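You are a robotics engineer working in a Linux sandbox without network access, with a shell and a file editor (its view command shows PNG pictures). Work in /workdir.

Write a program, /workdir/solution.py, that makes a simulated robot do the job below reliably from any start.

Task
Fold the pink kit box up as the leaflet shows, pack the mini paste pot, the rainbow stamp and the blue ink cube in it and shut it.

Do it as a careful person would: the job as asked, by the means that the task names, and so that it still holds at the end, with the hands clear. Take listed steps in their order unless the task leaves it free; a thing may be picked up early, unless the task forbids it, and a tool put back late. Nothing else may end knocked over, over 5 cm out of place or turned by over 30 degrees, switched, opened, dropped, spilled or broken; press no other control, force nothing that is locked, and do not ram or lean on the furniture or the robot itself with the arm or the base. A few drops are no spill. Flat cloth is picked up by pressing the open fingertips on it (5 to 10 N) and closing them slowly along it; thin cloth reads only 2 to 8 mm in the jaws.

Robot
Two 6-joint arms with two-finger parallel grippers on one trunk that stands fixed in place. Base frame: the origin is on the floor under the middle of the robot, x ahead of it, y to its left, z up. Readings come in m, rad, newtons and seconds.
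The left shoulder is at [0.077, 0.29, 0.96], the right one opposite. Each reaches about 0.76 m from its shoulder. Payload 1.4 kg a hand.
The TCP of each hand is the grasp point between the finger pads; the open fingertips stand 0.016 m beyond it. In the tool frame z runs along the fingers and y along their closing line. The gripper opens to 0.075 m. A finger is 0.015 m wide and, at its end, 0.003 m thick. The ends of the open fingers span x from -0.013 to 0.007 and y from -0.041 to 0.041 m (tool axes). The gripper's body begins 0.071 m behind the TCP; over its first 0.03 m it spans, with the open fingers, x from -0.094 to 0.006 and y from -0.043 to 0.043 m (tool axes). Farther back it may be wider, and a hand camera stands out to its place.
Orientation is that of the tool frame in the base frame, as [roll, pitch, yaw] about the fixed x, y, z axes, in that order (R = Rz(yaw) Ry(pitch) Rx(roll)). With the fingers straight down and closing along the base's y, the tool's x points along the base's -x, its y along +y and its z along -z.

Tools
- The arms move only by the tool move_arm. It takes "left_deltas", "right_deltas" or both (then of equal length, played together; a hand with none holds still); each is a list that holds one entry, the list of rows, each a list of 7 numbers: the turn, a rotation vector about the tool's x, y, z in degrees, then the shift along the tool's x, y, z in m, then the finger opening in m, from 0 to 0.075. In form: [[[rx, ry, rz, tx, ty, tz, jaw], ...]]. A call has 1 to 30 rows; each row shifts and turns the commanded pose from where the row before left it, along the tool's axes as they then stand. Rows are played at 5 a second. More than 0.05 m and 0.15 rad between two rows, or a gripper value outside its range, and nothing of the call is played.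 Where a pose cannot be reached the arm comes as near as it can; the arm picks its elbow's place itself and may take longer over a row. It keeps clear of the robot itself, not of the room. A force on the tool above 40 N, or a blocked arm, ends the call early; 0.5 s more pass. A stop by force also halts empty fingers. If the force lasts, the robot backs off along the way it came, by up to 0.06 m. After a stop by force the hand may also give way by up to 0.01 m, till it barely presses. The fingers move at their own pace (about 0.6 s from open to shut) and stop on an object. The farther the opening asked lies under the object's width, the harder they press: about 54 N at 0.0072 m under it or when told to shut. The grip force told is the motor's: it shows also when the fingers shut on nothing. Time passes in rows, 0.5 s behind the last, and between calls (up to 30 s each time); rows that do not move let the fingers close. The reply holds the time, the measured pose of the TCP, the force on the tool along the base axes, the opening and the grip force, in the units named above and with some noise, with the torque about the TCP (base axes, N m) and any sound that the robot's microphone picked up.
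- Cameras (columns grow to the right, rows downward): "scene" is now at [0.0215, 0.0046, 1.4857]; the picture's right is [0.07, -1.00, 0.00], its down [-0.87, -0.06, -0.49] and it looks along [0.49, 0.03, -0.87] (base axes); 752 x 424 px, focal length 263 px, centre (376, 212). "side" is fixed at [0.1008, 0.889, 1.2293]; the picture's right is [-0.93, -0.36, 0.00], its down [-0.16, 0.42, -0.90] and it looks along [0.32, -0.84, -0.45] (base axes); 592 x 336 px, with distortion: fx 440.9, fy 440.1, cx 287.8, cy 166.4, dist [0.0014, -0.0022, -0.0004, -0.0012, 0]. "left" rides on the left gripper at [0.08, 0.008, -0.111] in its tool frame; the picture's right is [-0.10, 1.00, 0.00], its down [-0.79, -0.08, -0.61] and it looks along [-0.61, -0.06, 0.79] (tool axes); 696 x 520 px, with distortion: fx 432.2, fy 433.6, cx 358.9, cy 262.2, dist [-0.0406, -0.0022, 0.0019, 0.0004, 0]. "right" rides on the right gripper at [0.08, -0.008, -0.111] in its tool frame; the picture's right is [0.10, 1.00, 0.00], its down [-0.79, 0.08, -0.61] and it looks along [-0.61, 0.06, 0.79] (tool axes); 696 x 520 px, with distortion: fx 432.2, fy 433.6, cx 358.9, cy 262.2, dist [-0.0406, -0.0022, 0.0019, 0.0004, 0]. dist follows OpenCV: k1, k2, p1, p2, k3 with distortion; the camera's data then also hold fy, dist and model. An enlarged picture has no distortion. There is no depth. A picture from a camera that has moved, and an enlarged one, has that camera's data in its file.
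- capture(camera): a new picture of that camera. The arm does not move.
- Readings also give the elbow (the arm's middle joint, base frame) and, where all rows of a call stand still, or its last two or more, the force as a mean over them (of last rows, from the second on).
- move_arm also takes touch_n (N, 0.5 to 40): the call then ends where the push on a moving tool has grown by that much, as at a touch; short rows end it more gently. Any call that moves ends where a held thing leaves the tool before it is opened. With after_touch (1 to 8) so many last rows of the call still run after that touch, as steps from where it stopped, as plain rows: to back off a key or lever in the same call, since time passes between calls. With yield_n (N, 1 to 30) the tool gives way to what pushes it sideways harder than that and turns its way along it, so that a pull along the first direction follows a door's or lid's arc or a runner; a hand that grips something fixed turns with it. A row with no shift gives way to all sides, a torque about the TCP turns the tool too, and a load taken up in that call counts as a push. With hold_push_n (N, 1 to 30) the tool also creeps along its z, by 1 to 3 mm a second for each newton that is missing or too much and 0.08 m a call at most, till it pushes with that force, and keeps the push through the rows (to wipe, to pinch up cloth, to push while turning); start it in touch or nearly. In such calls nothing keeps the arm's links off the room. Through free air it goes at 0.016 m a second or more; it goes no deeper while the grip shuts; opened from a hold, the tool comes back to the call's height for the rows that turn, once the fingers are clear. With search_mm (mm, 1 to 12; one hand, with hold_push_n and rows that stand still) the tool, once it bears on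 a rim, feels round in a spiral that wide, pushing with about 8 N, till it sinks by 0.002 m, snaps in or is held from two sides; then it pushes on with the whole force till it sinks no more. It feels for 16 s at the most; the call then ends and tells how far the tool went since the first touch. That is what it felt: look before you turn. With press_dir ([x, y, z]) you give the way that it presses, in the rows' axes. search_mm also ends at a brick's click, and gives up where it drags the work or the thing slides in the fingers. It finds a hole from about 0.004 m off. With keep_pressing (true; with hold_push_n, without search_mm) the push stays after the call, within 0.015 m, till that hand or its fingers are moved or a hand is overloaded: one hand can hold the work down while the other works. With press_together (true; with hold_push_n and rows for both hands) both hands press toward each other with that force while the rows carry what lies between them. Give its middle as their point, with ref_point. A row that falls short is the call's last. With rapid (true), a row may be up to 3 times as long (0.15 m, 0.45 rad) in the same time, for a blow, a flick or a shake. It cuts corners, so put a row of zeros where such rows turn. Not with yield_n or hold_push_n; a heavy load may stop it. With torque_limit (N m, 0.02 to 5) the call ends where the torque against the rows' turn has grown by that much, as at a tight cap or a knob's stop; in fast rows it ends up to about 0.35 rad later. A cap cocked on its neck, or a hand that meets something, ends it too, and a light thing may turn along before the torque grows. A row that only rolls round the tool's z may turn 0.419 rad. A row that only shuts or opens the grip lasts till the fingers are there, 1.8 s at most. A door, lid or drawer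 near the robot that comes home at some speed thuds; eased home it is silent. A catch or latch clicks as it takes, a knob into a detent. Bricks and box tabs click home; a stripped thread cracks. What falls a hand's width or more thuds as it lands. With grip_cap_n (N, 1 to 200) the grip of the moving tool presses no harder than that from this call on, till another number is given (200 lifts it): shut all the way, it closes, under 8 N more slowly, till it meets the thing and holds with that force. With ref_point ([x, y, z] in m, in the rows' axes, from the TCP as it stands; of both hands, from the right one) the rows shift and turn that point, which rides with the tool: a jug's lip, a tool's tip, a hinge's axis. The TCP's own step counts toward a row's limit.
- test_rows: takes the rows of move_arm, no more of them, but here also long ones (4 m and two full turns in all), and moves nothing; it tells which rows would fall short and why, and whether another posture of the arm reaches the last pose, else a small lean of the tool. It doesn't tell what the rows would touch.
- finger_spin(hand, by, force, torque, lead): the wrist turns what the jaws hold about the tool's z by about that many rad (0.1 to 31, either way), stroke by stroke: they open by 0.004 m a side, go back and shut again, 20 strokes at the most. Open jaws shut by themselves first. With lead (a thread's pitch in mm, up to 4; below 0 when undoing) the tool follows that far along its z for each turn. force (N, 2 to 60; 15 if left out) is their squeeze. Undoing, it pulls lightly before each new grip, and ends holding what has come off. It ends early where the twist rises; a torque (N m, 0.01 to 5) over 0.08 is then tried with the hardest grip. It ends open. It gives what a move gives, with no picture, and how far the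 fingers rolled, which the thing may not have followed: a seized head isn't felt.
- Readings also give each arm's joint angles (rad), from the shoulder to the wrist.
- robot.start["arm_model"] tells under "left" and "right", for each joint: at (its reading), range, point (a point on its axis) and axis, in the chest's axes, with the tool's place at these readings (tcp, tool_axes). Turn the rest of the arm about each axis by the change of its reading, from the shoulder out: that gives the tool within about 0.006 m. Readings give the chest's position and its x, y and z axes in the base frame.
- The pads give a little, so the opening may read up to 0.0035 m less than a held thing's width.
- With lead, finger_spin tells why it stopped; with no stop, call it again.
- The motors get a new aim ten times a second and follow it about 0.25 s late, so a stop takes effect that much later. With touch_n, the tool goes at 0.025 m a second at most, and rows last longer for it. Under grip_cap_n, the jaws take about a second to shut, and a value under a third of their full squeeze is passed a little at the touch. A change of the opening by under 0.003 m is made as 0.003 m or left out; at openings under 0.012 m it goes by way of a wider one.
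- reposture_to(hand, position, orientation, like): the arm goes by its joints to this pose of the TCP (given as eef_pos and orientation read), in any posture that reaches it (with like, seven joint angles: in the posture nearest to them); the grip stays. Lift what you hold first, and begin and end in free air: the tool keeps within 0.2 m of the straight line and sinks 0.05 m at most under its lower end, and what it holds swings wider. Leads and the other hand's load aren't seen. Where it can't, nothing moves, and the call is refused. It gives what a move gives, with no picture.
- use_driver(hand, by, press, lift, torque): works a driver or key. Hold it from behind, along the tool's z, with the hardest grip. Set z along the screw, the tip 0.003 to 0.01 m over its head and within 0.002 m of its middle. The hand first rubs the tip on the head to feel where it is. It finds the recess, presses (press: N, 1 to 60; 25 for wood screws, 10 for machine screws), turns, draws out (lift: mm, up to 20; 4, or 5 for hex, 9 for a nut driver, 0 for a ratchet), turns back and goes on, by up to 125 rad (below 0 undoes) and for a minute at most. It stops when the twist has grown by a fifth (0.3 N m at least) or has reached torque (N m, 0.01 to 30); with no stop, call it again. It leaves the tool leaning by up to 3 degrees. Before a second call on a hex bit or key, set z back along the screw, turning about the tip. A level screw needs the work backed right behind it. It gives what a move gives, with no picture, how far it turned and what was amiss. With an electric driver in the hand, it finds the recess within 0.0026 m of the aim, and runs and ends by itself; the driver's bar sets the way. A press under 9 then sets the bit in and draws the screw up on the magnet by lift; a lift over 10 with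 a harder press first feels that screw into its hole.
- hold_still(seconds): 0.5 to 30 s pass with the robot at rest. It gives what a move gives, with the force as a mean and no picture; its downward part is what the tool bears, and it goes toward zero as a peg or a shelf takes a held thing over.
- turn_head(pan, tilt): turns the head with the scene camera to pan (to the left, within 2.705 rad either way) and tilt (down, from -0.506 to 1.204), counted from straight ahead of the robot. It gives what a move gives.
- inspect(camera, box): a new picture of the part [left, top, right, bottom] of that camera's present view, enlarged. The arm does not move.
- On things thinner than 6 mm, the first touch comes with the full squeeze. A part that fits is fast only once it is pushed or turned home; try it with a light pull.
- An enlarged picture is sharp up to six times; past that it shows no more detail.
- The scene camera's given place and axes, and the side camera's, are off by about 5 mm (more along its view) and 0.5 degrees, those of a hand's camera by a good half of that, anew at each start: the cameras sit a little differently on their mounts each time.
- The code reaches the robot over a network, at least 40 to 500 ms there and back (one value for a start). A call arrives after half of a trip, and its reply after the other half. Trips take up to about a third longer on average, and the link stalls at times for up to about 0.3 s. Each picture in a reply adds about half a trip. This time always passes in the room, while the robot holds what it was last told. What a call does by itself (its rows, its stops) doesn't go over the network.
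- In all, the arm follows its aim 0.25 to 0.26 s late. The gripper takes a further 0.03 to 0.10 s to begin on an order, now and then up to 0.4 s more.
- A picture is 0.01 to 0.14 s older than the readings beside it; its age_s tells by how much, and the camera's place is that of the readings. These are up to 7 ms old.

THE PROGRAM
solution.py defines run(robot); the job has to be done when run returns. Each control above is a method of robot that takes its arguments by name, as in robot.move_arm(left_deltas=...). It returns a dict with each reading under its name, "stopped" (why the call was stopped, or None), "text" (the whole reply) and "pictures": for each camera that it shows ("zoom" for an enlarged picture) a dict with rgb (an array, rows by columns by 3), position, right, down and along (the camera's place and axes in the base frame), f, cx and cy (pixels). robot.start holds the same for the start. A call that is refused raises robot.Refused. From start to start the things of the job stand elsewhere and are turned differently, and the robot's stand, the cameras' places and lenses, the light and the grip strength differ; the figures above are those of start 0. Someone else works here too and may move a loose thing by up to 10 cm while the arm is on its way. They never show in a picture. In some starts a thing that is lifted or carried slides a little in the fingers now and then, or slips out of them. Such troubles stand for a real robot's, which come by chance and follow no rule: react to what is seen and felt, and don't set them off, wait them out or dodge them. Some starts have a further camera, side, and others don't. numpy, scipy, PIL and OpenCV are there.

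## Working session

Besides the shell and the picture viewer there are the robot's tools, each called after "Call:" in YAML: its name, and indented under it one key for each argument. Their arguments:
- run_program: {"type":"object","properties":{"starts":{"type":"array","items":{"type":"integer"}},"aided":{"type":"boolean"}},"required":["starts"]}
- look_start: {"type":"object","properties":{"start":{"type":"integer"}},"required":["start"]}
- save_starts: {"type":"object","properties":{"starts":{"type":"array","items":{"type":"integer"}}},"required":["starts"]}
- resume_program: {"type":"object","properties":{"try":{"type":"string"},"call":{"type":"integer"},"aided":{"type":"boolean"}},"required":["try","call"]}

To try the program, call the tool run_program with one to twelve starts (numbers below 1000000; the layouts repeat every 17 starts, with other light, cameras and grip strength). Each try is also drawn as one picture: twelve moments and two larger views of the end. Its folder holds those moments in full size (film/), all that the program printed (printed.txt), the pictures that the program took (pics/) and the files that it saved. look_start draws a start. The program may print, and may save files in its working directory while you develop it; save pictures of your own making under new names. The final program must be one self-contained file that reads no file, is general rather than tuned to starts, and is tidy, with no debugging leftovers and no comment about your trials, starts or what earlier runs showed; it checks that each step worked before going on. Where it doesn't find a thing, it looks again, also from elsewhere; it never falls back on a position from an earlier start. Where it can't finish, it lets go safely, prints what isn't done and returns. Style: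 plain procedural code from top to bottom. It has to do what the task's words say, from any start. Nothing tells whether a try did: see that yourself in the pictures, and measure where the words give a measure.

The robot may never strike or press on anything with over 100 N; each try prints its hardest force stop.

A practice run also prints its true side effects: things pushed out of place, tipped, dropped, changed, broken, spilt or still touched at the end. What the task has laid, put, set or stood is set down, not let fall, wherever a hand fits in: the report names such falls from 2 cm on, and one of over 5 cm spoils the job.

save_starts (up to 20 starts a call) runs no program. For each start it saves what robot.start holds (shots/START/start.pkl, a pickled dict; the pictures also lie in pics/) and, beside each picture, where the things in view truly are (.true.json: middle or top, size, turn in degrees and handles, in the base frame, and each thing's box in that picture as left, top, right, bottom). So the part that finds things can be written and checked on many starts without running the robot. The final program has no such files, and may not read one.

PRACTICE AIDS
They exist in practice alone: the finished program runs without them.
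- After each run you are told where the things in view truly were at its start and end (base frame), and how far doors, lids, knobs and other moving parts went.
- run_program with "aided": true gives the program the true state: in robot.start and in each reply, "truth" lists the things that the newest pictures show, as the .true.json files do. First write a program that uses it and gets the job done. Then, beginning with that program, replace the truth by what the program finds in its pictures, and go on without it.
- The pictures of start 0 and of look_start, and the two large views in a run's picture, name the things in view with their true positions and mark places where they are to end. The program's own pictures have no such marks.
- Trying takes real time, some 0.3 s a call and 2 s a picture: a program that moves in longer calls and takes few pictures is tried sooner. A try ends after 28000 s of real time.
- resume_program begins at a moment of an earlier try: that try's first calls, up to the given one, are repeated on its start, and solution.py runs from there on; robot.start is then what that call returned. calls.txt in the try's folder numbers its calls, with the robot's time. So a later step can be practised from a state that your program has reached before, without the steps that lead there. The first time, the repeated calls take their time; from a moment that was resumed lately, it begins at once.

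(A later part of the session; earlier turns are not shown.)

View /tmp/a.png

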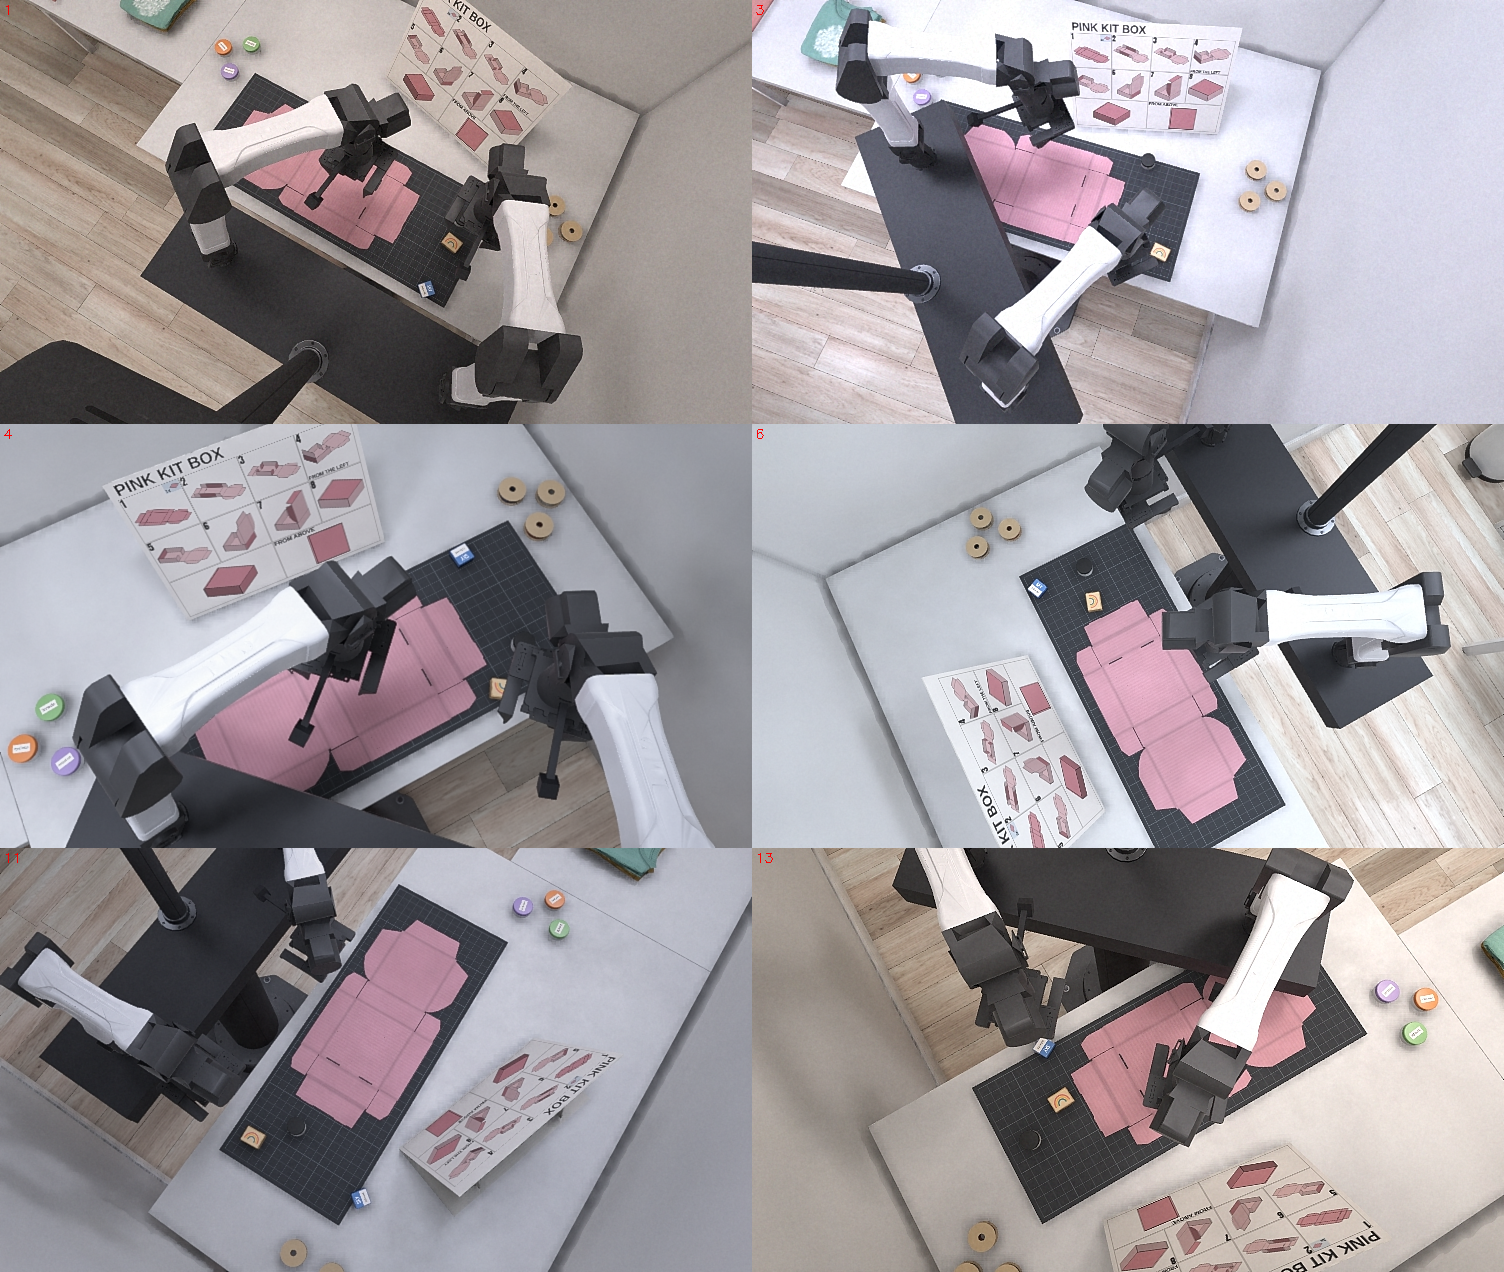

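```bash
cd /workdir && cat mk.sh v.sh && wc -l dev/*.py && cat dev/core.py dev/vis0.py
```

```text
#!/bin/bash
# usage: mk.sh < body
(cat dev/core.py; tail -n +2 dev/vis0.py; cat dev/ctl.py dev/cal0.py; cat) > solution.py; python3 -m py_compile solution.py
#!/bin/bash
# v.sh run pattern cols scale [last n]
python3 - "$@" <<'P'
import sys,glob,re; sys.path.insert(0,'/workdir/dev')
import cam
a=sys.argv; run=sorted(glob.glob('/workdir/runs/'+a[1]+'*'))[-1]
fs=[f for f in sorted(glob.glob(run+'/pics/*.png')) if re.search(a[2],f.split('/')[-1]) and '/000_' not in f]
if len(a)>5: fs=eval('fs['+a[5]+']')
print(len(fs)); cam.montage(fs,'/tmp/a.png',int(a[3]),float(a[4]))
P
   39 dev/base0.py
   60 dev/cal0.py
   22 dev/cam.py
   80 dev/core.py
  174 dev/ctl.py
   41 dev/fitcol.py
   25 dev/geo.py
   28 dev/kin.py
   15 dev/plot.py
   58 dev/vis0.py
  542 total
import numpy as np, cv2, pickle, json, time
from scipy.spatial.transform import Rotation as Ro
from scipy.optimize import least_squares
np.set_printoptions(precision=4, suppress=True, linewidth=200)
H = ('left', 'right')
S = {}
IDX = [0, 1, 3, 4, 5, 6]
DOWN = np.diag([-1., 1, -1])
X, Y, Z = np.eye(3)
def T(R, p):
    M = np.eye(4); M[:3, :3] = R; M[:3, 3] = p; return M
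def inv(M):
    return T(M[:3, :3].T, -M[:3, :3].T @ M[:3, 3])
def tf(M, P):
    return np.asarray(P, float) @ M[:3, :3].T + M[:3, 3]
def rodr(a, t):
    K = np.array([[0, -a[2], a[1]], [a[2], 0, -a[0]], [-a[1], a[0], 0]])
    return np.eye(3) + np.sin(t) * K + (1 - np.cos(t)) * K @ K
def rot(ax, deg):
    return rodr(np.array(ax, float) / np.linalg.norm(ax), np.radians(deg))
def rv(R):
    return cv2.Rodrigues(np.ascontiguousarray(R))[0].ravel()
def Rv(v):
    return cv2.Rodrigues(np.array(v, float))[0]
def pose(r, h):
    return T(Ro.from_euler('xyz', r[h + '_orientation']).as_matrix(), r[h + '_eef_pos'])
def joints(r, h):
    return np.array(r[h + '_joint angles'])[IDX]
def make_arm(start, h):
    m = start['arm_model'][h]; c = np.array(start['chest position'])
    ax = np.array(m['axis'])[IDX]; ax /= np.linalg.norm(ax, axis=1)[:, None]
    M = T(Ro.from_matrix(np.array(m['tool_axes']).T).as_matrix(), m['tcp'] + c)
    return dict(at=np.array(m['at'])[IDX], rng=np.array(m['range'])[IDX], pt=np.array(m['point'])[IDX] + c, ax=ax, M=M)
def fk(m, q, full=False):
    R = np.eye(3); p = np.zeros(3); P = []; A = []
    for i in range(6):
        P.append(R @ m['pt'][i] + p); A.append(R @ m['ax'][i])
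        Ri = rodr(m['ax'][i], q[i] - m['at'][i]); p = p + R @ (m['pt'][i] - Ri @ m['pt'][i]); R = R @ Ri
    M = T(R @ m['M'][:3, :3], R @ m['M'][:3, 3] + p)
    return (M, np.array(P), np.array(A)) if full else M
def ik(m, G, q, n=30):
    q = np.array(q, float)
    for _ in range(n):
        M, P, A = fk(m, q, True)
        e = np.r_[G[:3, 3] - M[:3, 3], 0.2 * rv(G[:3, :3] @ M[:3, :3].T)]
        if np.linalg.norm(e) < 2e-5: break
        J = np.c_[np.cross(A, M[:3, 3] - P), 0.2 * A].T
        d = np.linalg.solve(J.T @ J + 1e-5 * np.eye(6), J.T @ e)
        q = q + d * min(1, 0.5 / np.abs(d).max())
    return q, np.linalg.norm(e)
def margin(m, q):
    return min((q - m['rng'][:, 0]).min(), (m['rng'][:, 1] - q).min())
def rows(A, B, n, jaw):
    w = rv(A[:3, :3].T @ B[:3, :3]); out = []; P = A
    for i in range(1, n + 1):
        Q = T(A[:3, :3] @ Rv(w * i / n), A[:3, 3] + (B[:3, 3] - A[:3, 3]) * i / n)
        D = inv(P) @ Q; P = Q
        out.append([float(x) for x in (*np.degrees(rv(D[:3, :3])), *D[:3, 3], jaw)])
    return out
def init(robot):
    S['robot'] = robot; S['r'] = robot.start
    S['cmd'] = {h: pose(robot.start, h) for h in H}
    S['jaw'] = {h: robot.start[h + '_finger_gap'] for h in H}
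    S['arm'] = {h: make_arm(robot.start, h) for h in H}
def go(step=0.03, turn=0.12, jaw={}, kw={}, **tg):
    n = 1
    for h, B in tg.items():
        A = S['cmd'][h]
        n = max(n, int(np.ceil(np.linalg.norm(B[:3, 3] - A[:3, 3]) / step)), int(np.ceil(np.linalg.norm(rv(A[:3, :3].T @ B[:3, :3])) / turn)))
    S['jaw'].update(jaw)
    rr = {h: rows(S['cmd'][h], B, n, min(0.075, max(0, S['jaw'][h]))) for h, B in tg.items()}
    for i in range(0, n, 30):
        r = S['robot'].move_arm(**{h + '_deltas': [v[i:i + 30]] for h, v in rr.items()}, **kw)
        if r['stopped'] or 'out of reach' in r['text']:
            print('STOPPED', r['stopped'], [l for l in r['text'].split('\n') if 'reach' in l]); break
    S['cmd'].update(tg); S['r'] = r
    return r
def boxtruth(r):
    t = {a['name']: a for a in r['truth']}; b = t['pink kit box']; a = np.radians(b['yaw'])
    return T(rodr(Z, a), [b['centre'][0], b['centre'][1], 0.738])
from core import *
from scipy.ndimage import map_coordinates
HALF=[(0,-.1918),(.0274,-.1918),(.029,-.1938),(.0615,-.1938),(.063,-.1918),(.076,-.1918),(.079,-.1366),(.082,-.1366),None,
 (.0832,-.1418),(.1215,-.1418),(.1318,-.1218),(.1318,-.0826),None,(.1332,-.0826),(.1332,.0826),None,(.1318,.0826),(.1318,.119),(.1215,.139),(.0832,.139),None,
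 (.087,.1432),(.0955,.149),(.1045,.161),(.1135,.175),(.1222,.190),(.1222,.2758),(.0775,.2932),None,(.073,.299),(.0615,.3422),(0,.3422),None,
 (.0268,-.0782),(.0634,-.0782),None,(.0634,-.0817),(.0268,-.0817)]
def outline(step=0.004):
    P=[];D=[];I=[]
    for s in (1,-1):
        for k,(a,b) in enumerate(zip(HALF[:-1],HALF[1:])):
            if a is None or b is None: continue
            a=np.array([s*a[0],a[1],0]); b=np.array([s*b[0],b[1],0]); L=np.linalg.norm(b-a)
            if L<0.006: continue
            for t in np.arange(0.002,L-0.0015,step):
                P.append(a+(b-a)*t/L); d=(b-a)/L; D.append(s*np.array([d[1],-d[0],0])); I.append(k)
    P=np.array(P);D=np.array(D);I=np.array(I)
    D[I>=len(HALF)-6]*=1
    return P,D,I
def campose(p):
    R=np.array([p['right'],p['down'],p['along']]).T
    return T(Ro.from_matrix(R).as_matrix(),p['position'])
def pix(p,Xc):
    z=np.maximum(Xc[...,2],1e-3); x=Xc[...,0]/z; y=Xc[...,1]/z
    if 'dist' in p:
        k1,k2,p1,p2,k3=p['dist']; r2=np.minimum(x*x+y*y,3); g=1+k1*r2+k2*r2**2+k3*r2**3
        x,y=x*g+2*p1*x*y+p2*(r2+2*x*x), y*g+p1*(r2+2*y*y)+2*p2*x*y
    return np.stack([x*p['f']+p['cx'],y*p.get('fy',p['f'])+p['cy']],-1)
def fingermask(p,tool,jaw,grow=0.004):
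    C=inv(campose(p))@tool; m=np.zeros(p['rgb'].shape[:2],np.uint8)
    for s in (1,-1):
        for part in ([(.006,.002,.016),(-.005,.002,.016),(.006,.006,-.013),(-.032,.006,-.013)],[(.006,.006,-.013),(-.032,.006,-.013),(.006,.023,-.057),(-.07,.023,-.057)],[(.006,.024,-.05),(-.095,.024,-.05),(.006,.024,-.075),(-.095,.024,-.075)]):
            pts=np.array([(x,s*(jaw/2+y*k),z) for x,y,z in part for k in (0,1)])
            cv2.fillConvexPoly(m,cv2.convexHull(pix(p,tf(C,pts)).astype(np.int32)),1)
    pts=np.array([(x,y,z) for x in(.006,-.095) for y in(-.05,.05) for z in(-.068,-.08)]); cv2.fillConvexPoly(m,cv2.convexHull(pix(p,tf(C,pts)).astype(np.int32)),1)
    k=int(grow/0.13*p['f'])*2+1
    return cv2.dilate(m,np.ones((k,k)))>0
def fitblank(p,CB,mask,dbg=False,ranges=(40,25,12,6,3,3)):
    # CB: box in camera frame
    im=p['rgb'].astype(np.float32); lin=im[...,0]
    P,N,I=outline(); hh,ww=lin.shape
    pink=cv2.GaussianBlur((im[...,0]-im[...,1]),(0,0),1.0)
    for rg in ranges:
        cam=inv(CB)[:3,3]; PP=P.copy(); PP[:,2]=np.where(((cam-P)*N).sum(1)>0,0.0,0.0015)
        uv=pix(p,tf(CB,PP)); n=pix(p,tf(CB,PP+N*1e-3))-uv; t=pix(p,tf(CB,PP+np.cross(N,Z)*1e-3))-uv; t/=np.linalg.norm(t,axis=1)[:,None]+1e-9
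        n=n-t*(n*t).sum(1)[:,None]; n/=np.linalg.norm(n,axis=1)[:,None]+1e-9
        s=np.arange(-rg-2,rg+2.01,0.5); Q=uv[:,None]+n[:,None]*s[None,:,None]
        f=pink if rg>6 else lin
        v=map_coordinates(f,[Q[...,1],Q[...,0]],order=1,cval=np.nan); mm=map_coordinates(mask.astype(np.uint8),[Q[...,1],Q[...,0]],order=0,cval=1)>0
        v[mm]=np.nan; g=np.nan_to_num(v[:,:-4]-v[:,4:],nan=-1); k=g.argmax(1); gi=np.arange(len(k))
        ok=(g[gi,k]>(10 if rg>6 else 25))&(k>1)&(k<g.shape[1]-2)
        if rg>6: ok&=I<len(HALF)-6
        k=np.clip(k,2,g.shape[1]-3); w=np.maximum(g[gi[:,None],k[:,None]+np.arange(-2,3)],0)**2; off=s[k+2]+0.5*(w@np.arange(-2,3))/(w.sum(1)+1e-9)
        tgt=uv+n*off[:,None]
        def res(x): return ((pix(p,tf(T(Rv(x[:3]),x[3:6]*0.3)@CB,PP[ok]))-tgt[ok])*n[ok]).sum(1)
        o=least_squares(lambda x:np.r_[res(x),x*(50 if rg>12 else 1)],np.zeros(6),loss='cauchy',f_scale=max(.4,rg/8))
        CB=T(Rv(o.x[:3]),o.x[3:6]*0.3)@CB; e=res(o.x)
    sc=np.abs(((pix(p,tf(CB,PP+N*1e-3))-pix(p,tf(CB,PP)))*n).sum(1))
    return CB,e,ok,dict(uv=pix(p,tf(CB,PP)),tgt=tgt,I=I,mm=-e/sc[ok],P=P,cov=np.linalg.inv(o.jac.T@o.jac))
```

```bash
cd /workdir && cat dev/ctl.py dev/cal0.py dev/geo.py
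```

```text
# ---- control -----------------------------------------------------------------
BAND = np.radians([0.28, 1.0, 0.75, 0.6, 0.5, 0.45])
TIP = np.array([0.001, 0, 0.016])
PLAY = np.radians([0.15, 0.07, 0.03, 0.07, 0.07, 0.05])
FLEX = np.radians([0, 0.04, 0, 0.3, 0.35, 0])
def flex(m, q):
    M, P, A = fk(m, q, True)
    C = np.array([(P[1] + P[2]) / 2, (P[2] + P[3]) / 2, (P[3] + P[4]) / 2, P[5], tf(M, [-0.04, 0, -0.09])]); W = 9.81 * np.array([1.47, .98, .47, .4, .7])
    g = np.zeros(6)
    for j in (1, 3, 4):
        d = W[j - 1:] @ (C[j - 1:] - P[j]); g[j] = A[j][1] * d[0] - A[j][0] * d[1]
    return FLEX * g
class Trouble(Exception):
    pass
def setup(robot):
    S.update(robot=robot, log=[])
    S['arm'] = {h: make_arm(robot.start, h) for h in H}
    for h in H:
        a = S['arm'][h]
        a.update(nom=dict(a), cmd=joints(robot.start, h), mount=np.eye(4), up=BAND + PLAY, down=-BAND - PLAY, jaw=min(0.075, robot.start[h + '_finger_gap']), q=joints(robot.start, h))
    take(robot.start)
    for h in H:
        a = S['arm'][h]; a['aim'] = a['q'].copy()
def take(r):
    S['r'] = r
    for h in H:
        a = S['arm'][h]
        q = ik(a['nom'], pose(r, h), joints(r, h))[0]; a['sag'] = flex(a['nom'], q)
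        S['log'].append((h, a['cmd'].copy(), q, np.r_[r[h + '_force'], r[h + '_moment']], r['time_s']))
        a['q'] = q + a['sag'] - PLAY * np.clip(2 * (a['cmd'] - q) / BAND, -1, 1)
def lag(a):
    return a['cmd'] + a['sag'] - a['q']
def here(h):
    a = S['arm'][h]; return fk(a, a['q'])
def aim(h):
    a = S['arm'][h]; return fk(a, a['aim'])
def send(cmds, **kw):
    """cmds: hand -> list of (joint command, jaw)."""
    n = max(len(c) for c in cmds.values())
    cmds = {h: c + [c[-1]] * (n - len(c)) for h, c in cmds.items()}
    out = {h: [] for h in cmds}; last = {h: S['arm'][h]['cmd'] for h in cmds}
    for k in range(n):
        cut = 1
        for h in cmds:
            D = inv(fk(S['arm'][h]['nom'], last[h])) @ fk(S['arm'][h]['nom'], cmds[h][k][0])
            cut = max(cut, int(np.linalg.norm(D[:3, 3]) / 0.047) + 1, int(np.linalg.norm(rv(D[:3, :3])) / 0.14) + 1)
        for h in cmds:
            out[h] += [(last[h] + (cmds[h][k][0] - last[h]) * i / cut, cmds[h][k][1]) for i in range(1, cut + 1)]
            last[h] = cmds[h][k][0]
    for i in range(0, len(out[h]), 30):
        args = {}
        for h in cmds:
            a = S['arm'][h]; P = fk(a['nom'], a['cmd']); rr = []
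            for q, jaw in out[h][i:i + 30]:
                Q = fk(a['nom'], q); rr += rows(P, Q, 1, min(0.075, max(0.0, jaw))); P = Q
            args[h + '_deltas'] = [rr]; a['cmd'] = q; a['jaw'] = jaw
        r = S['robot'].move_arm(**args, **kw); take(r); S['calls'] = S.get('calls', 0) + 1
        if r['stopped'] or 'out of reach' in r['text']:
            raise Trouble(str(r['stopped']) + ' ' + ' '.join(l for l in r['text'].split('\n') if 'reach' in l))
    return r
STIFF = np.array([75, 75, 75, 11, 10, 8.])
def jac(a, q, at=TIP):
    M, P, A = fk(a, q, True); return np.cross(A, tf(M, at) - P).T
def lead(a, path, push):
    """Joint commands for a joint path, led by the friction lag and by the push to be exerted."""
    mid, half = (a['up'] + a['down']) / 2, (a['up'] - a['down']) / 2; old = a.get('push', np.zeros(3))
    s = a.get('s', np.zeros(6)) if old.any() else np.clip((lag(a) - mid) / half, -1, 1); prev = a['aim'] if old.any() else a['q']; out = []
    push = np.array(push, float)
    if push.ndim == 1: push = [old + (push - old) * min(1, (k + 1) / min(3, len(path))) for k in range(len(path))]
    for q, F in zip(path, push):
        s = np.clip(s + (q - prev) / (0.12 * half), -1, 1); prev = q
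        out.append(np.clip(q - flex(a['nom'], q) + mid + s * half + F @ jac(a, q) / STIFF, a['rng'][:, 0] + 0.004, a['rng'][:, 1] - 0.004))
    a['push'] = np.array(F); a['s'] = s
    return out
def run_joints(paths, jaws={}, learn=False, push={}, **kw):
    cmds = {}
    for h, p in paths.items():
        a = S['arm'][h]; j = np.broadcast_to(jaws.get(h, a['jaw']), len(p))
        cmds[h] = list(zip(lead(a, p, push.get(h, [0, 0, 0])), j)); a['from'] = a['q']; a['aim'] = p[-1]
    r = send(cmds, **kw)
    if learn:
        for h, p in paths.items():
            a = S['arm'][h]; d = p[-1] - (p[-3] if len(p) > 2 else a['from']); e = np.clip(lag(a), -2.5 * BAND, 2.5 * BAND)
            a['up'] = np.where(d > BAND, a['up'] + 0.25 * (e - a['up']), a['up'])
            a['down'] = np.where(d < -BAND, a['down'] + 0.25 * (e - a['down']), a['down'])
            gap = np.maximum(0, BAND - (a['up'] - a['down'])) / 2; a['up'] = a['up'] + gap; a['down'] = a['down'] - gap
    return r
def between(A, B, t):
    tip = tf(A, TIP) * (1 - t) + tf(B, TIP) * t; R = A[:3, :3] @ Rv(rv(A[:3, :3].T @ B[:3, :3]) * t)
    return T(R, tip - R @ TIP)
def line(step=0.01, turn=5, jaws={}, learn=False, push={}, kw={}, **ways):
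    """Straight moves through poses; both hands keep in step from pose to pose."""
    ways = {h: [aim(h)] + (w if isinstance(w, list) else [w]) for h, w in ways.items()}
    n = max(len(w) for w in ways.values()); ways = {h: w + [w[-1]] * (n - len(w)) for h, w in ways.items()}
    paths = {h: [] for h in ways}; q = {h: S['arm'][h]['aim'] for h in ways}
    for k in range(1, n):
        cut = max(max(1, int(np.ceil(np.linalg.norm(tf(w[k], TIP) - tf(w[k - 1], TIP)) / step - 1e-6)), int(np.ceil(np.degrees(np.linalg.norm(rv(w[k][:3, :3].T @ w[k - 1][:3, :3]))) / turn - 1e-6))) for w in ways.values())
        for i in range(1, cut + 1):
            for h, w in ways.items():
                a = S['arm'][h]; q[h], e = ik(a, between(w[k - 1], w[k], i / cut), q[h])
                if e > 1e-3 or margin(a, q[h]) < 0: raise Trouble('%s hand cannot reach %s' % (h, np.degrees(q[h]).round()))
                paths[h].append(q[h])
    return run_joints(paths, jaws, learn, push, **kw)
def solve(h, G, q=None):
    a = S['arm'][h]
    if q is None:
        d = tf(G, [-0.044, 0, -0.17]) - a['pt'][0]; yaw = np.arctan2(d[1], d[0]) * a['ax'][0][2]
        for roll in (0, 1.5, -1.5):
            q, e = ik(a, G, [yaw, 0.8, 1.8, 0.5, 1.57, roll])
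            if e < 1e-4 and margin(a, q) > 0: break
    else: q, e = ik(a, G, q)
    return q, (margin(a, q) if e < 1e-4 else -1)
def swing(jaws={}, **goals):
    paths = {}
    for h, G in goals.items():
        a = S['arm'][h]; q, m = solve(h, G) if np.ndim(G) == 2 else (G, 1)
        if m < 0: raise Trouble('%s hand cannot reach' % h)
        n = int(np.abs(q - a['aim']).max() / 0.08) + 1
        paths[h] = [a['aim'] + (q - a['aim']) * i / n for i in range(1, n + 1)]
    return run_joints(paths, jaws, True)
def miss(h):
    return tf(here(h), TIP) - tf(aim(h), TIP)
def settle(*hands, tol=0.0008, tries=6):
    for _ in range(tries):
        cmds = {}
        for h in hands:
            a = S['arm'][h]
            if np.linalg.norm(miss(h)) < tol: continue
            M, P, A = fk(a, a['q'], True); J = np.cross(A, tf(M, TIP) - P).T
            e = a['aim'] - a['q']; e = e + np.linalg.solve(J.T @ J + 0.003 * np.eye(6), J.T @ (-miss(h) - J @ e))
            best = None
            for pick in ([0], [1], [2], [3], [4], [0, 1], [0, 2], [0, 3], [1, 4], [2, 4], [3, 4], [1, 2], [1, 3], [2, 3], [0, 1, 2], [0, 1, 3], [0, 2, 3], [1, 2, 4], [1, 3, 4], [2, 3, 4]):
                w = 0.03; d = np.zeros(6); e = a['aim'] - a['q']
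                d[pick] = np.linalg.solve(J[:, pick].T @ J[:, pick] + w * w * np.eye(len(pick)), J[:, pick].T @ -miss(h) + w * w * e[pick])
                cost = np.sum((J @ d + miss(h)) ** 2) + w * w * np.sum((d - e) ** 2) + np.sum((np.linalg.norm(J[:, pick], axis=0) * 0.14 * BAND[pick]) ** 2)
                if best is None or cost < best[0]: best = cost, d
            d = best[1]; now = lag(a)
            cmds[h] = [(a['q'] - a['sag'] + d + np.where(d > 0, np.maximum(now, 0.9 * a['up']), np.where(d < 0, np.minimum(now, 0.9 * a['down']), 0.6 * now)), a['jaw'])]
        if not cmds: break
        send(cmds)
def tool(point, way, side, at=TIP):
    """Pose with tool point `at` on `point`, fingers along `way`, tool x as near `side` as may be."""
    z = np.array(way, float) / np.linalg.norm(way); x = np.array(side, float) - z * np.dot(side, z); x /= np.linalg.norm(x)
    R = np.array([x, np.cross(z, x), z]).T
    return T(R, np.array(point) - R @ at)
def shift(M, d):
    return T(M[:3, :3], M[:3, 3] + d)
def snap(camera):
    r = S['robot'].capture(camera=camera); p = dict(r['pictures'][camera]); p['camera'] = camera; p['truth'] = r.get('truth'); S['calls'] = S.get('calls', 0) + 1
    p['q'] = {h: S['arm'][h]['q'].copy() for h in H}; p['gap'] = {h: S['r'][h + '_finger_gap'] for h in H}
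    return p
def nominal_mount(h):
    s = 1 if h == 'left' else -1
    return T(Ro.from_matrix(np.array([[-.0975 * s, .995, 0], [-.787, -.077 * s, -.612], [-.609, -.06 * s, .791]]).T).as_matrix(), [.08, .0075 * s, -.1113])
def eye(p):
    h = p['camera']
    if h not in H: return campose(p)
    a = S['arm'][h]; return fk(a, p['q'][h]) @ nominal_mount(h) @ a['mount']
def hand_balls(jaw):
    t = np.linspace(0, 1, 5)[:, None]; g = jaw / 2; out = []
    for s in (1, -1):
        for x in (0.003, -0.09):
            out.append((1 - t) * [min(x, 0) * 0.03 + max(x, 0), s * g, 0.013, 0.004] + t * [x, s * (g + 0.022), -0.06, 0.004])
        out.append((1 - t) * [-0.085, s * 0.034, -0.08, 0.01] + t * [-0.003, s * 0.034, -0.08, 0.01])
    return np.vstack(out + [(1 - t) * [-0.044, 0, -0.1, 0.029] + t * [-0.044, 0, -0.19, 0.029], [[0.0895, 0, -0.122, 0.015]]])
def beam_gap(G, jaw):
    b = hand_balls(jaw); P = tf(G, b[:, :3])
    return (np.linalg.norm(np.maximum(0, np.c_[P[:, 0] - 0.15, P[:, 2] - 0.85, 0.798 - P[:, 2]]), axis=1) - b[:, 3]).min() - 0.015
def grip(**jaws):
    return send({h: [(S['arm'][h]['cmd'], j)] for h, j in jaws.items()})
def force(h, at=TIP):
    """Force that the hand exerts, judged by how far the joints lag behind their command."""
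    a = S['arm'][h]; t = STIFF * (lag(a) - (a['up'] + a['down']) / 2 - a.get('s', 0) * (a['up'] - a['down']) / 2); w = 1 / (STIFF * BAND)
    return np.linalg.lstsq(jac(a, a['q'], at).T * w[:, None], t * w, rcond=None)[0]
def hand_ok(G, B):
    pts = tf(G, [[0, .04, .016], [0, -.04, .016], [.1, 0, -.12], [-.1, .06, -.06], [-.1, -.06, -.06], [-0.044, 0, -0.2], [-0.12, 0, -0.2]])
    return pts[:, 2].min() > 0.80 and tf(inv(B), pts)[:, 0].max() < 0.2 and not ((pts[:, 0] < 0.17) & (pts[:, 2] < 0.97)).any()
def calibrate(B):
    park = {'left': T(DOWN, [0.2, 0.5, 0.98]), 'right': T(DOWN, [0.2, -0.42, 0.98])}
    swing(**park); obs = []; rng = np.random.default_rng(0)
    for h in H:
        a = S['arm'][h]; C = []
        while len(C) < 60:
            R = rot([*rng.normal(size=2), 0], rng.uniform(0, 50)) @ rot(Z, rng.uniform(-130, 130)) @ DOWN
            d = R @ [-0.45, 0, 0.89]
            if d[2] > -0.75: continue
            G = T(R, tf(B, [rng.uniform(-.04, .04), rng.uniform(-.08, .06), 0]) - d * rng.uniform(0.24, 0.32) - R @ [0.08, 0, -0.111])
            if not hand_ok(G, B): continue
            q, m = solve(h, G)
            if m > 0.08: C.append(q)
        pick = [min(C, key=lambda q: np.linalg.norm(q - np.mean(C, 0)))]
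        while len(pick) < 8: pick.append(max(C, key=lambda q: min(np.linalg.norm((q - p) * [2, 2, 2, 1.5, 1.5, 1]) for p in pick)))
        pick = pick[:1] + sorted(pick[1:], key=lambda q: q[5])
        for q in pick:
            swing(**{h: q}); p = snap(h)
            m = fingermask(dict(p), pose(S['r'], h), 0.075)
            CB, e, ok, d = fitblank(p, inv(eye(p)) @ B, m)
            if (abs(e) < 0.7).sum() > 80 and (abs(e) < 0.7).mean() > 0.75:
                obs.append((h, p['q'][h], CB, np.linalg.cholesky(np.linalg.inv(d['cov'] * 0.3 ** 2 + np.diag([0.0015] * 3 + [0.0004 / 0.3] * 3) ** 2)).T)); e = fitcal(obs, B, h)
        swing(**{h: park[h]})
        print('cal', len(obs), np.abs(e).mean().round(2), np.degrees(a['x'][[0,1,2,3,4,5,12,13]]).round(1), (a['x'][15:] * 1e3).round(1))
    return B
def fkb(m, Q):
    R = np.broadcast_to(np.eye(3), (len(Q), 3, 3)); p = np.zeros((len(Q), 3))
    for i in range(6):
        a = m['ax'][i]; K = np.array([[0, -a[2], a[1]], [a[2], 0, -a[0]], [-a[1], a[0], 0]]); t = (Q[:, i] - m['at'][i])[:, None, None]
        Ri = np.eye(3) + np.sin(t) * K + (1 - np.cos(t)) * (K @ K); p = p + np.einsum('nij,nj->ni', R, m['pt'][i] - Ri @ m['pt'][i]); R = R @ Ri
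    M = np.zeros((len(Q), 4, 4)); M[:, :3, :3] = R; M[:, :3, 3] = p; M[:, 3, 3] = 1
    return M @ m['M']
def fitcal(obs, B, h):
    a = S['arm'][h]; m = a['nom']; obs = [o for o in obs if o[0] == h]
    Q = np.array([o[1] for o in obs]); BC = np.array([inv(o[2]) for o in obs]); W = np.array([o[3] for o in obs])
    pr = np.array([.012] * 3 + [.025] * 3 + [.009] * 3 + [.002] * 3 + [.007, .012, 1e-4, .007, .007, .007])
    def base(x): return T(Rv(x[12:15]), m['pt'][0] - Rv(x[12:15]) @ m['pt'][0] + x[15:18])
    def f(z):
        x = z * pr; E = np.linalg.inv(base(x) @ fkb(m, Q + x[:6]) @ nominal_mount(h) @ T(Rv(x[6:9]), x[9:12])) @ B @ BC
        return np.einsum('nij,nj->ni', W, np.c_[(E[:, 2, 1] - E[:, 1, 2]) / 2, (E[:, 0, 2] - E[:, 2, 0]) / 2, (E[:, 1, 0] - E[:, 0, 1]) / 2, E[:, :3, 3] / 0.3]).ravel()
    z = least_squares(lambda z: np.r_[f(z), z], np.zeros(18), loss='soft_l1', f_scale=2, max_nfev=30).x; x = z * pr; G = base(x)
    a.update(at=m['at'] - x[:6], pt=tf(G, m['pt']), ax=m['ax'] @ G[:3, :3].T, M=G @ m['M'], mount=T(Rv(x[6:9]), x[9:12]), x=x)
    return f(z)
def angles(cam='scene'):
    p = snap(cam); t = p['truth']; b = [a for a in t if a['name'] == 'pink kit box']
    sh = lambda n: ''.join(w[0] if w not in ('lid','flap') else w for w in n.split()[3:])
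    return ' '.join('%s=%.0f' % (sh(a['name']), a['now']) for a in sorted(t, key=lambda a: a['name']) if 'now' in a and abs(a['now']) > 0.5) + (' | box %s %s t%s' % (b[0]['centre'], b[0]['yaw'], b[0]['tilt']) if b else '')
def zoom(cam, P, half):
    p = S['robot'].start['pictures'][cam]; Xc = tf(inv(campose(p)), P); u, v = pix(p, Xc)
    hh = half / Xc[2] * p['f']; h, w = p['rgb'].shape[:2]; hw = hh * w / h; S['calls'] = S.get('calls', 0) + 1
    return S['robot'].inspect(camera=cam, box=[int(max(0, u - hw)), int(max(0, v - hh)), int(min(w, u + hw)), int(min(h, v + hh))])
def save(name, **kw):
    pickle.dump(({k: v for k, v in S.items() if k != 'robot'}, S['robot'].start if 'start' not in S else S['start'], kw), open('/workdir/state/%s.pkl' % name, 'wb')); print('saved', name, 'at call', S['calls'])
def load(robot, name):
    s, st, kw = pickle.load(open('/workdir/state/%s.pkl' % name, 'rb')); S.update(s); S['robot'] = robot; S['start'] = st
    robot.start['pictures'] = st['pictures']
    return kw
# ---- geometry of arms, hands and box ------------------------------------------
WRIST = np.array([-0.044, 0, -0.166])
def arm_angles(m, G):
    """Plain geometric angles that put the tool at the poses G, and the arm's joint centres."""
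    W = G[..., :3, :3] @ WRIST + G[..., :3, 3]; x, z = G[..., :3, 0], G[..., :3, 2]
    psi = np.arctan2(W[..., 1] - m['pt'][0][1], W[..., 0] - m['pt'][0][0]); o = 0 * psi
    u = np.stack([np.cos(psi), np.sin(psi), o], -1); n = np.cross(Z, u)
    gam = np.arctan2((z * u).sum(-1), z[..., 2]) % (2 * np.pi) - np.pi / 2
    e = np.cos(gam)[..., None] * u - np.sin(gam)[..., None] * Z; a5 = np.cross(e, n)
    shoulder = np.r_[m['pt'][0][:2], m['pt'][1][2]] + 0.02 * u; J4 = W - 0.0742 * e; d = J4 - shoulder
    L1, L2 = np.linalg.norm(np.diff(m['pt'][1:4], axis=0), axis=1); D = np.linalg.norm(d, axis=-1)
    dip = np.arctan2(-d[..., 2], (d * u).sum(-1))
    al = dip - np.arccos(np.clip((L1 ** 2 + D ** 2 - L2 ** 2) / (2 * L1 * D), -1, 1)); be = dip + np.arccos(np.clip((L2 ** 2 + D ** 2 - L1 ** 2) / (2 * L2 * D), -1, 1))
    elbow = shoulder + L1 * (np.cos(al)[..., None] * u - np.sin(al)[..., None] * Z)
    ang = np.stack([psi, al, be - al, gam - be, np.arcsin(np.clip((z * n).sum(-1), -1, 1)), np.arctan2((x * np.cross(z, a5)).sum(-1), (x * a5).sum(-1))], -1)
    return ang, np.stack([shoulder, elbow, J4, J4 - 0.06 * a5, W - 0.06 * a5, W], -2), np.stack([Z + 0 * u, n, n, n, a5, z], -2)
def quick_ik(h, G):
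    """Joint angles for many poses at once, their least distance from a joint limit, and the joint centres."""
    m = S['arm'][h]['nom']
    if 'zero' not in m:
        ang, _, axes = arm_angles(m, m['M']); m['sign'] = np.sign((axes * m['ax']).sum(1)); m['zero'] = m['at'] - m['sign'] * ang
    ang, centres, _ = arm_angles(m, G); mid = m['rng'].mean(1)
    q = (m['sign'] * ang + m['zero'] - mid + np.pi) % (2 * np.pi) - np.pi + mid
    room = np.minimum(q - m['rng'][:, 0], m['rng'][:, 1] - q); room[..., 2] = np.minimum(room[..., 2], ang[..., 2] - 0.3); room[..., 4] -= 0.15
    return q, room.min(-1), centres
```

```bash
cd /workdir; ls runs; ls shots/0 shots/0/pics
```

```text
002_start16
003_start11
004_start4
005_start4
005_start5
006_start5
007_start5
008_start8
009_start8
010_start8
011_start8
012_start15
013_start15
014_start15
015_start15
016_start15
017_start15
018_start15
019_start15
020_start15
021_start15
022_start15
023_start15
024_start15
025_start15
026_start15
shots/0:
pics
start.pkl

shots/0/pics:
000_left.json
000_left.png
000_left.true.json
000_right.json
000_right.png
000_right.true.json
000_scene.json
000_scene.png
000_scene.true.json
000_side.json
000_side.png
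000_side.true.json
```

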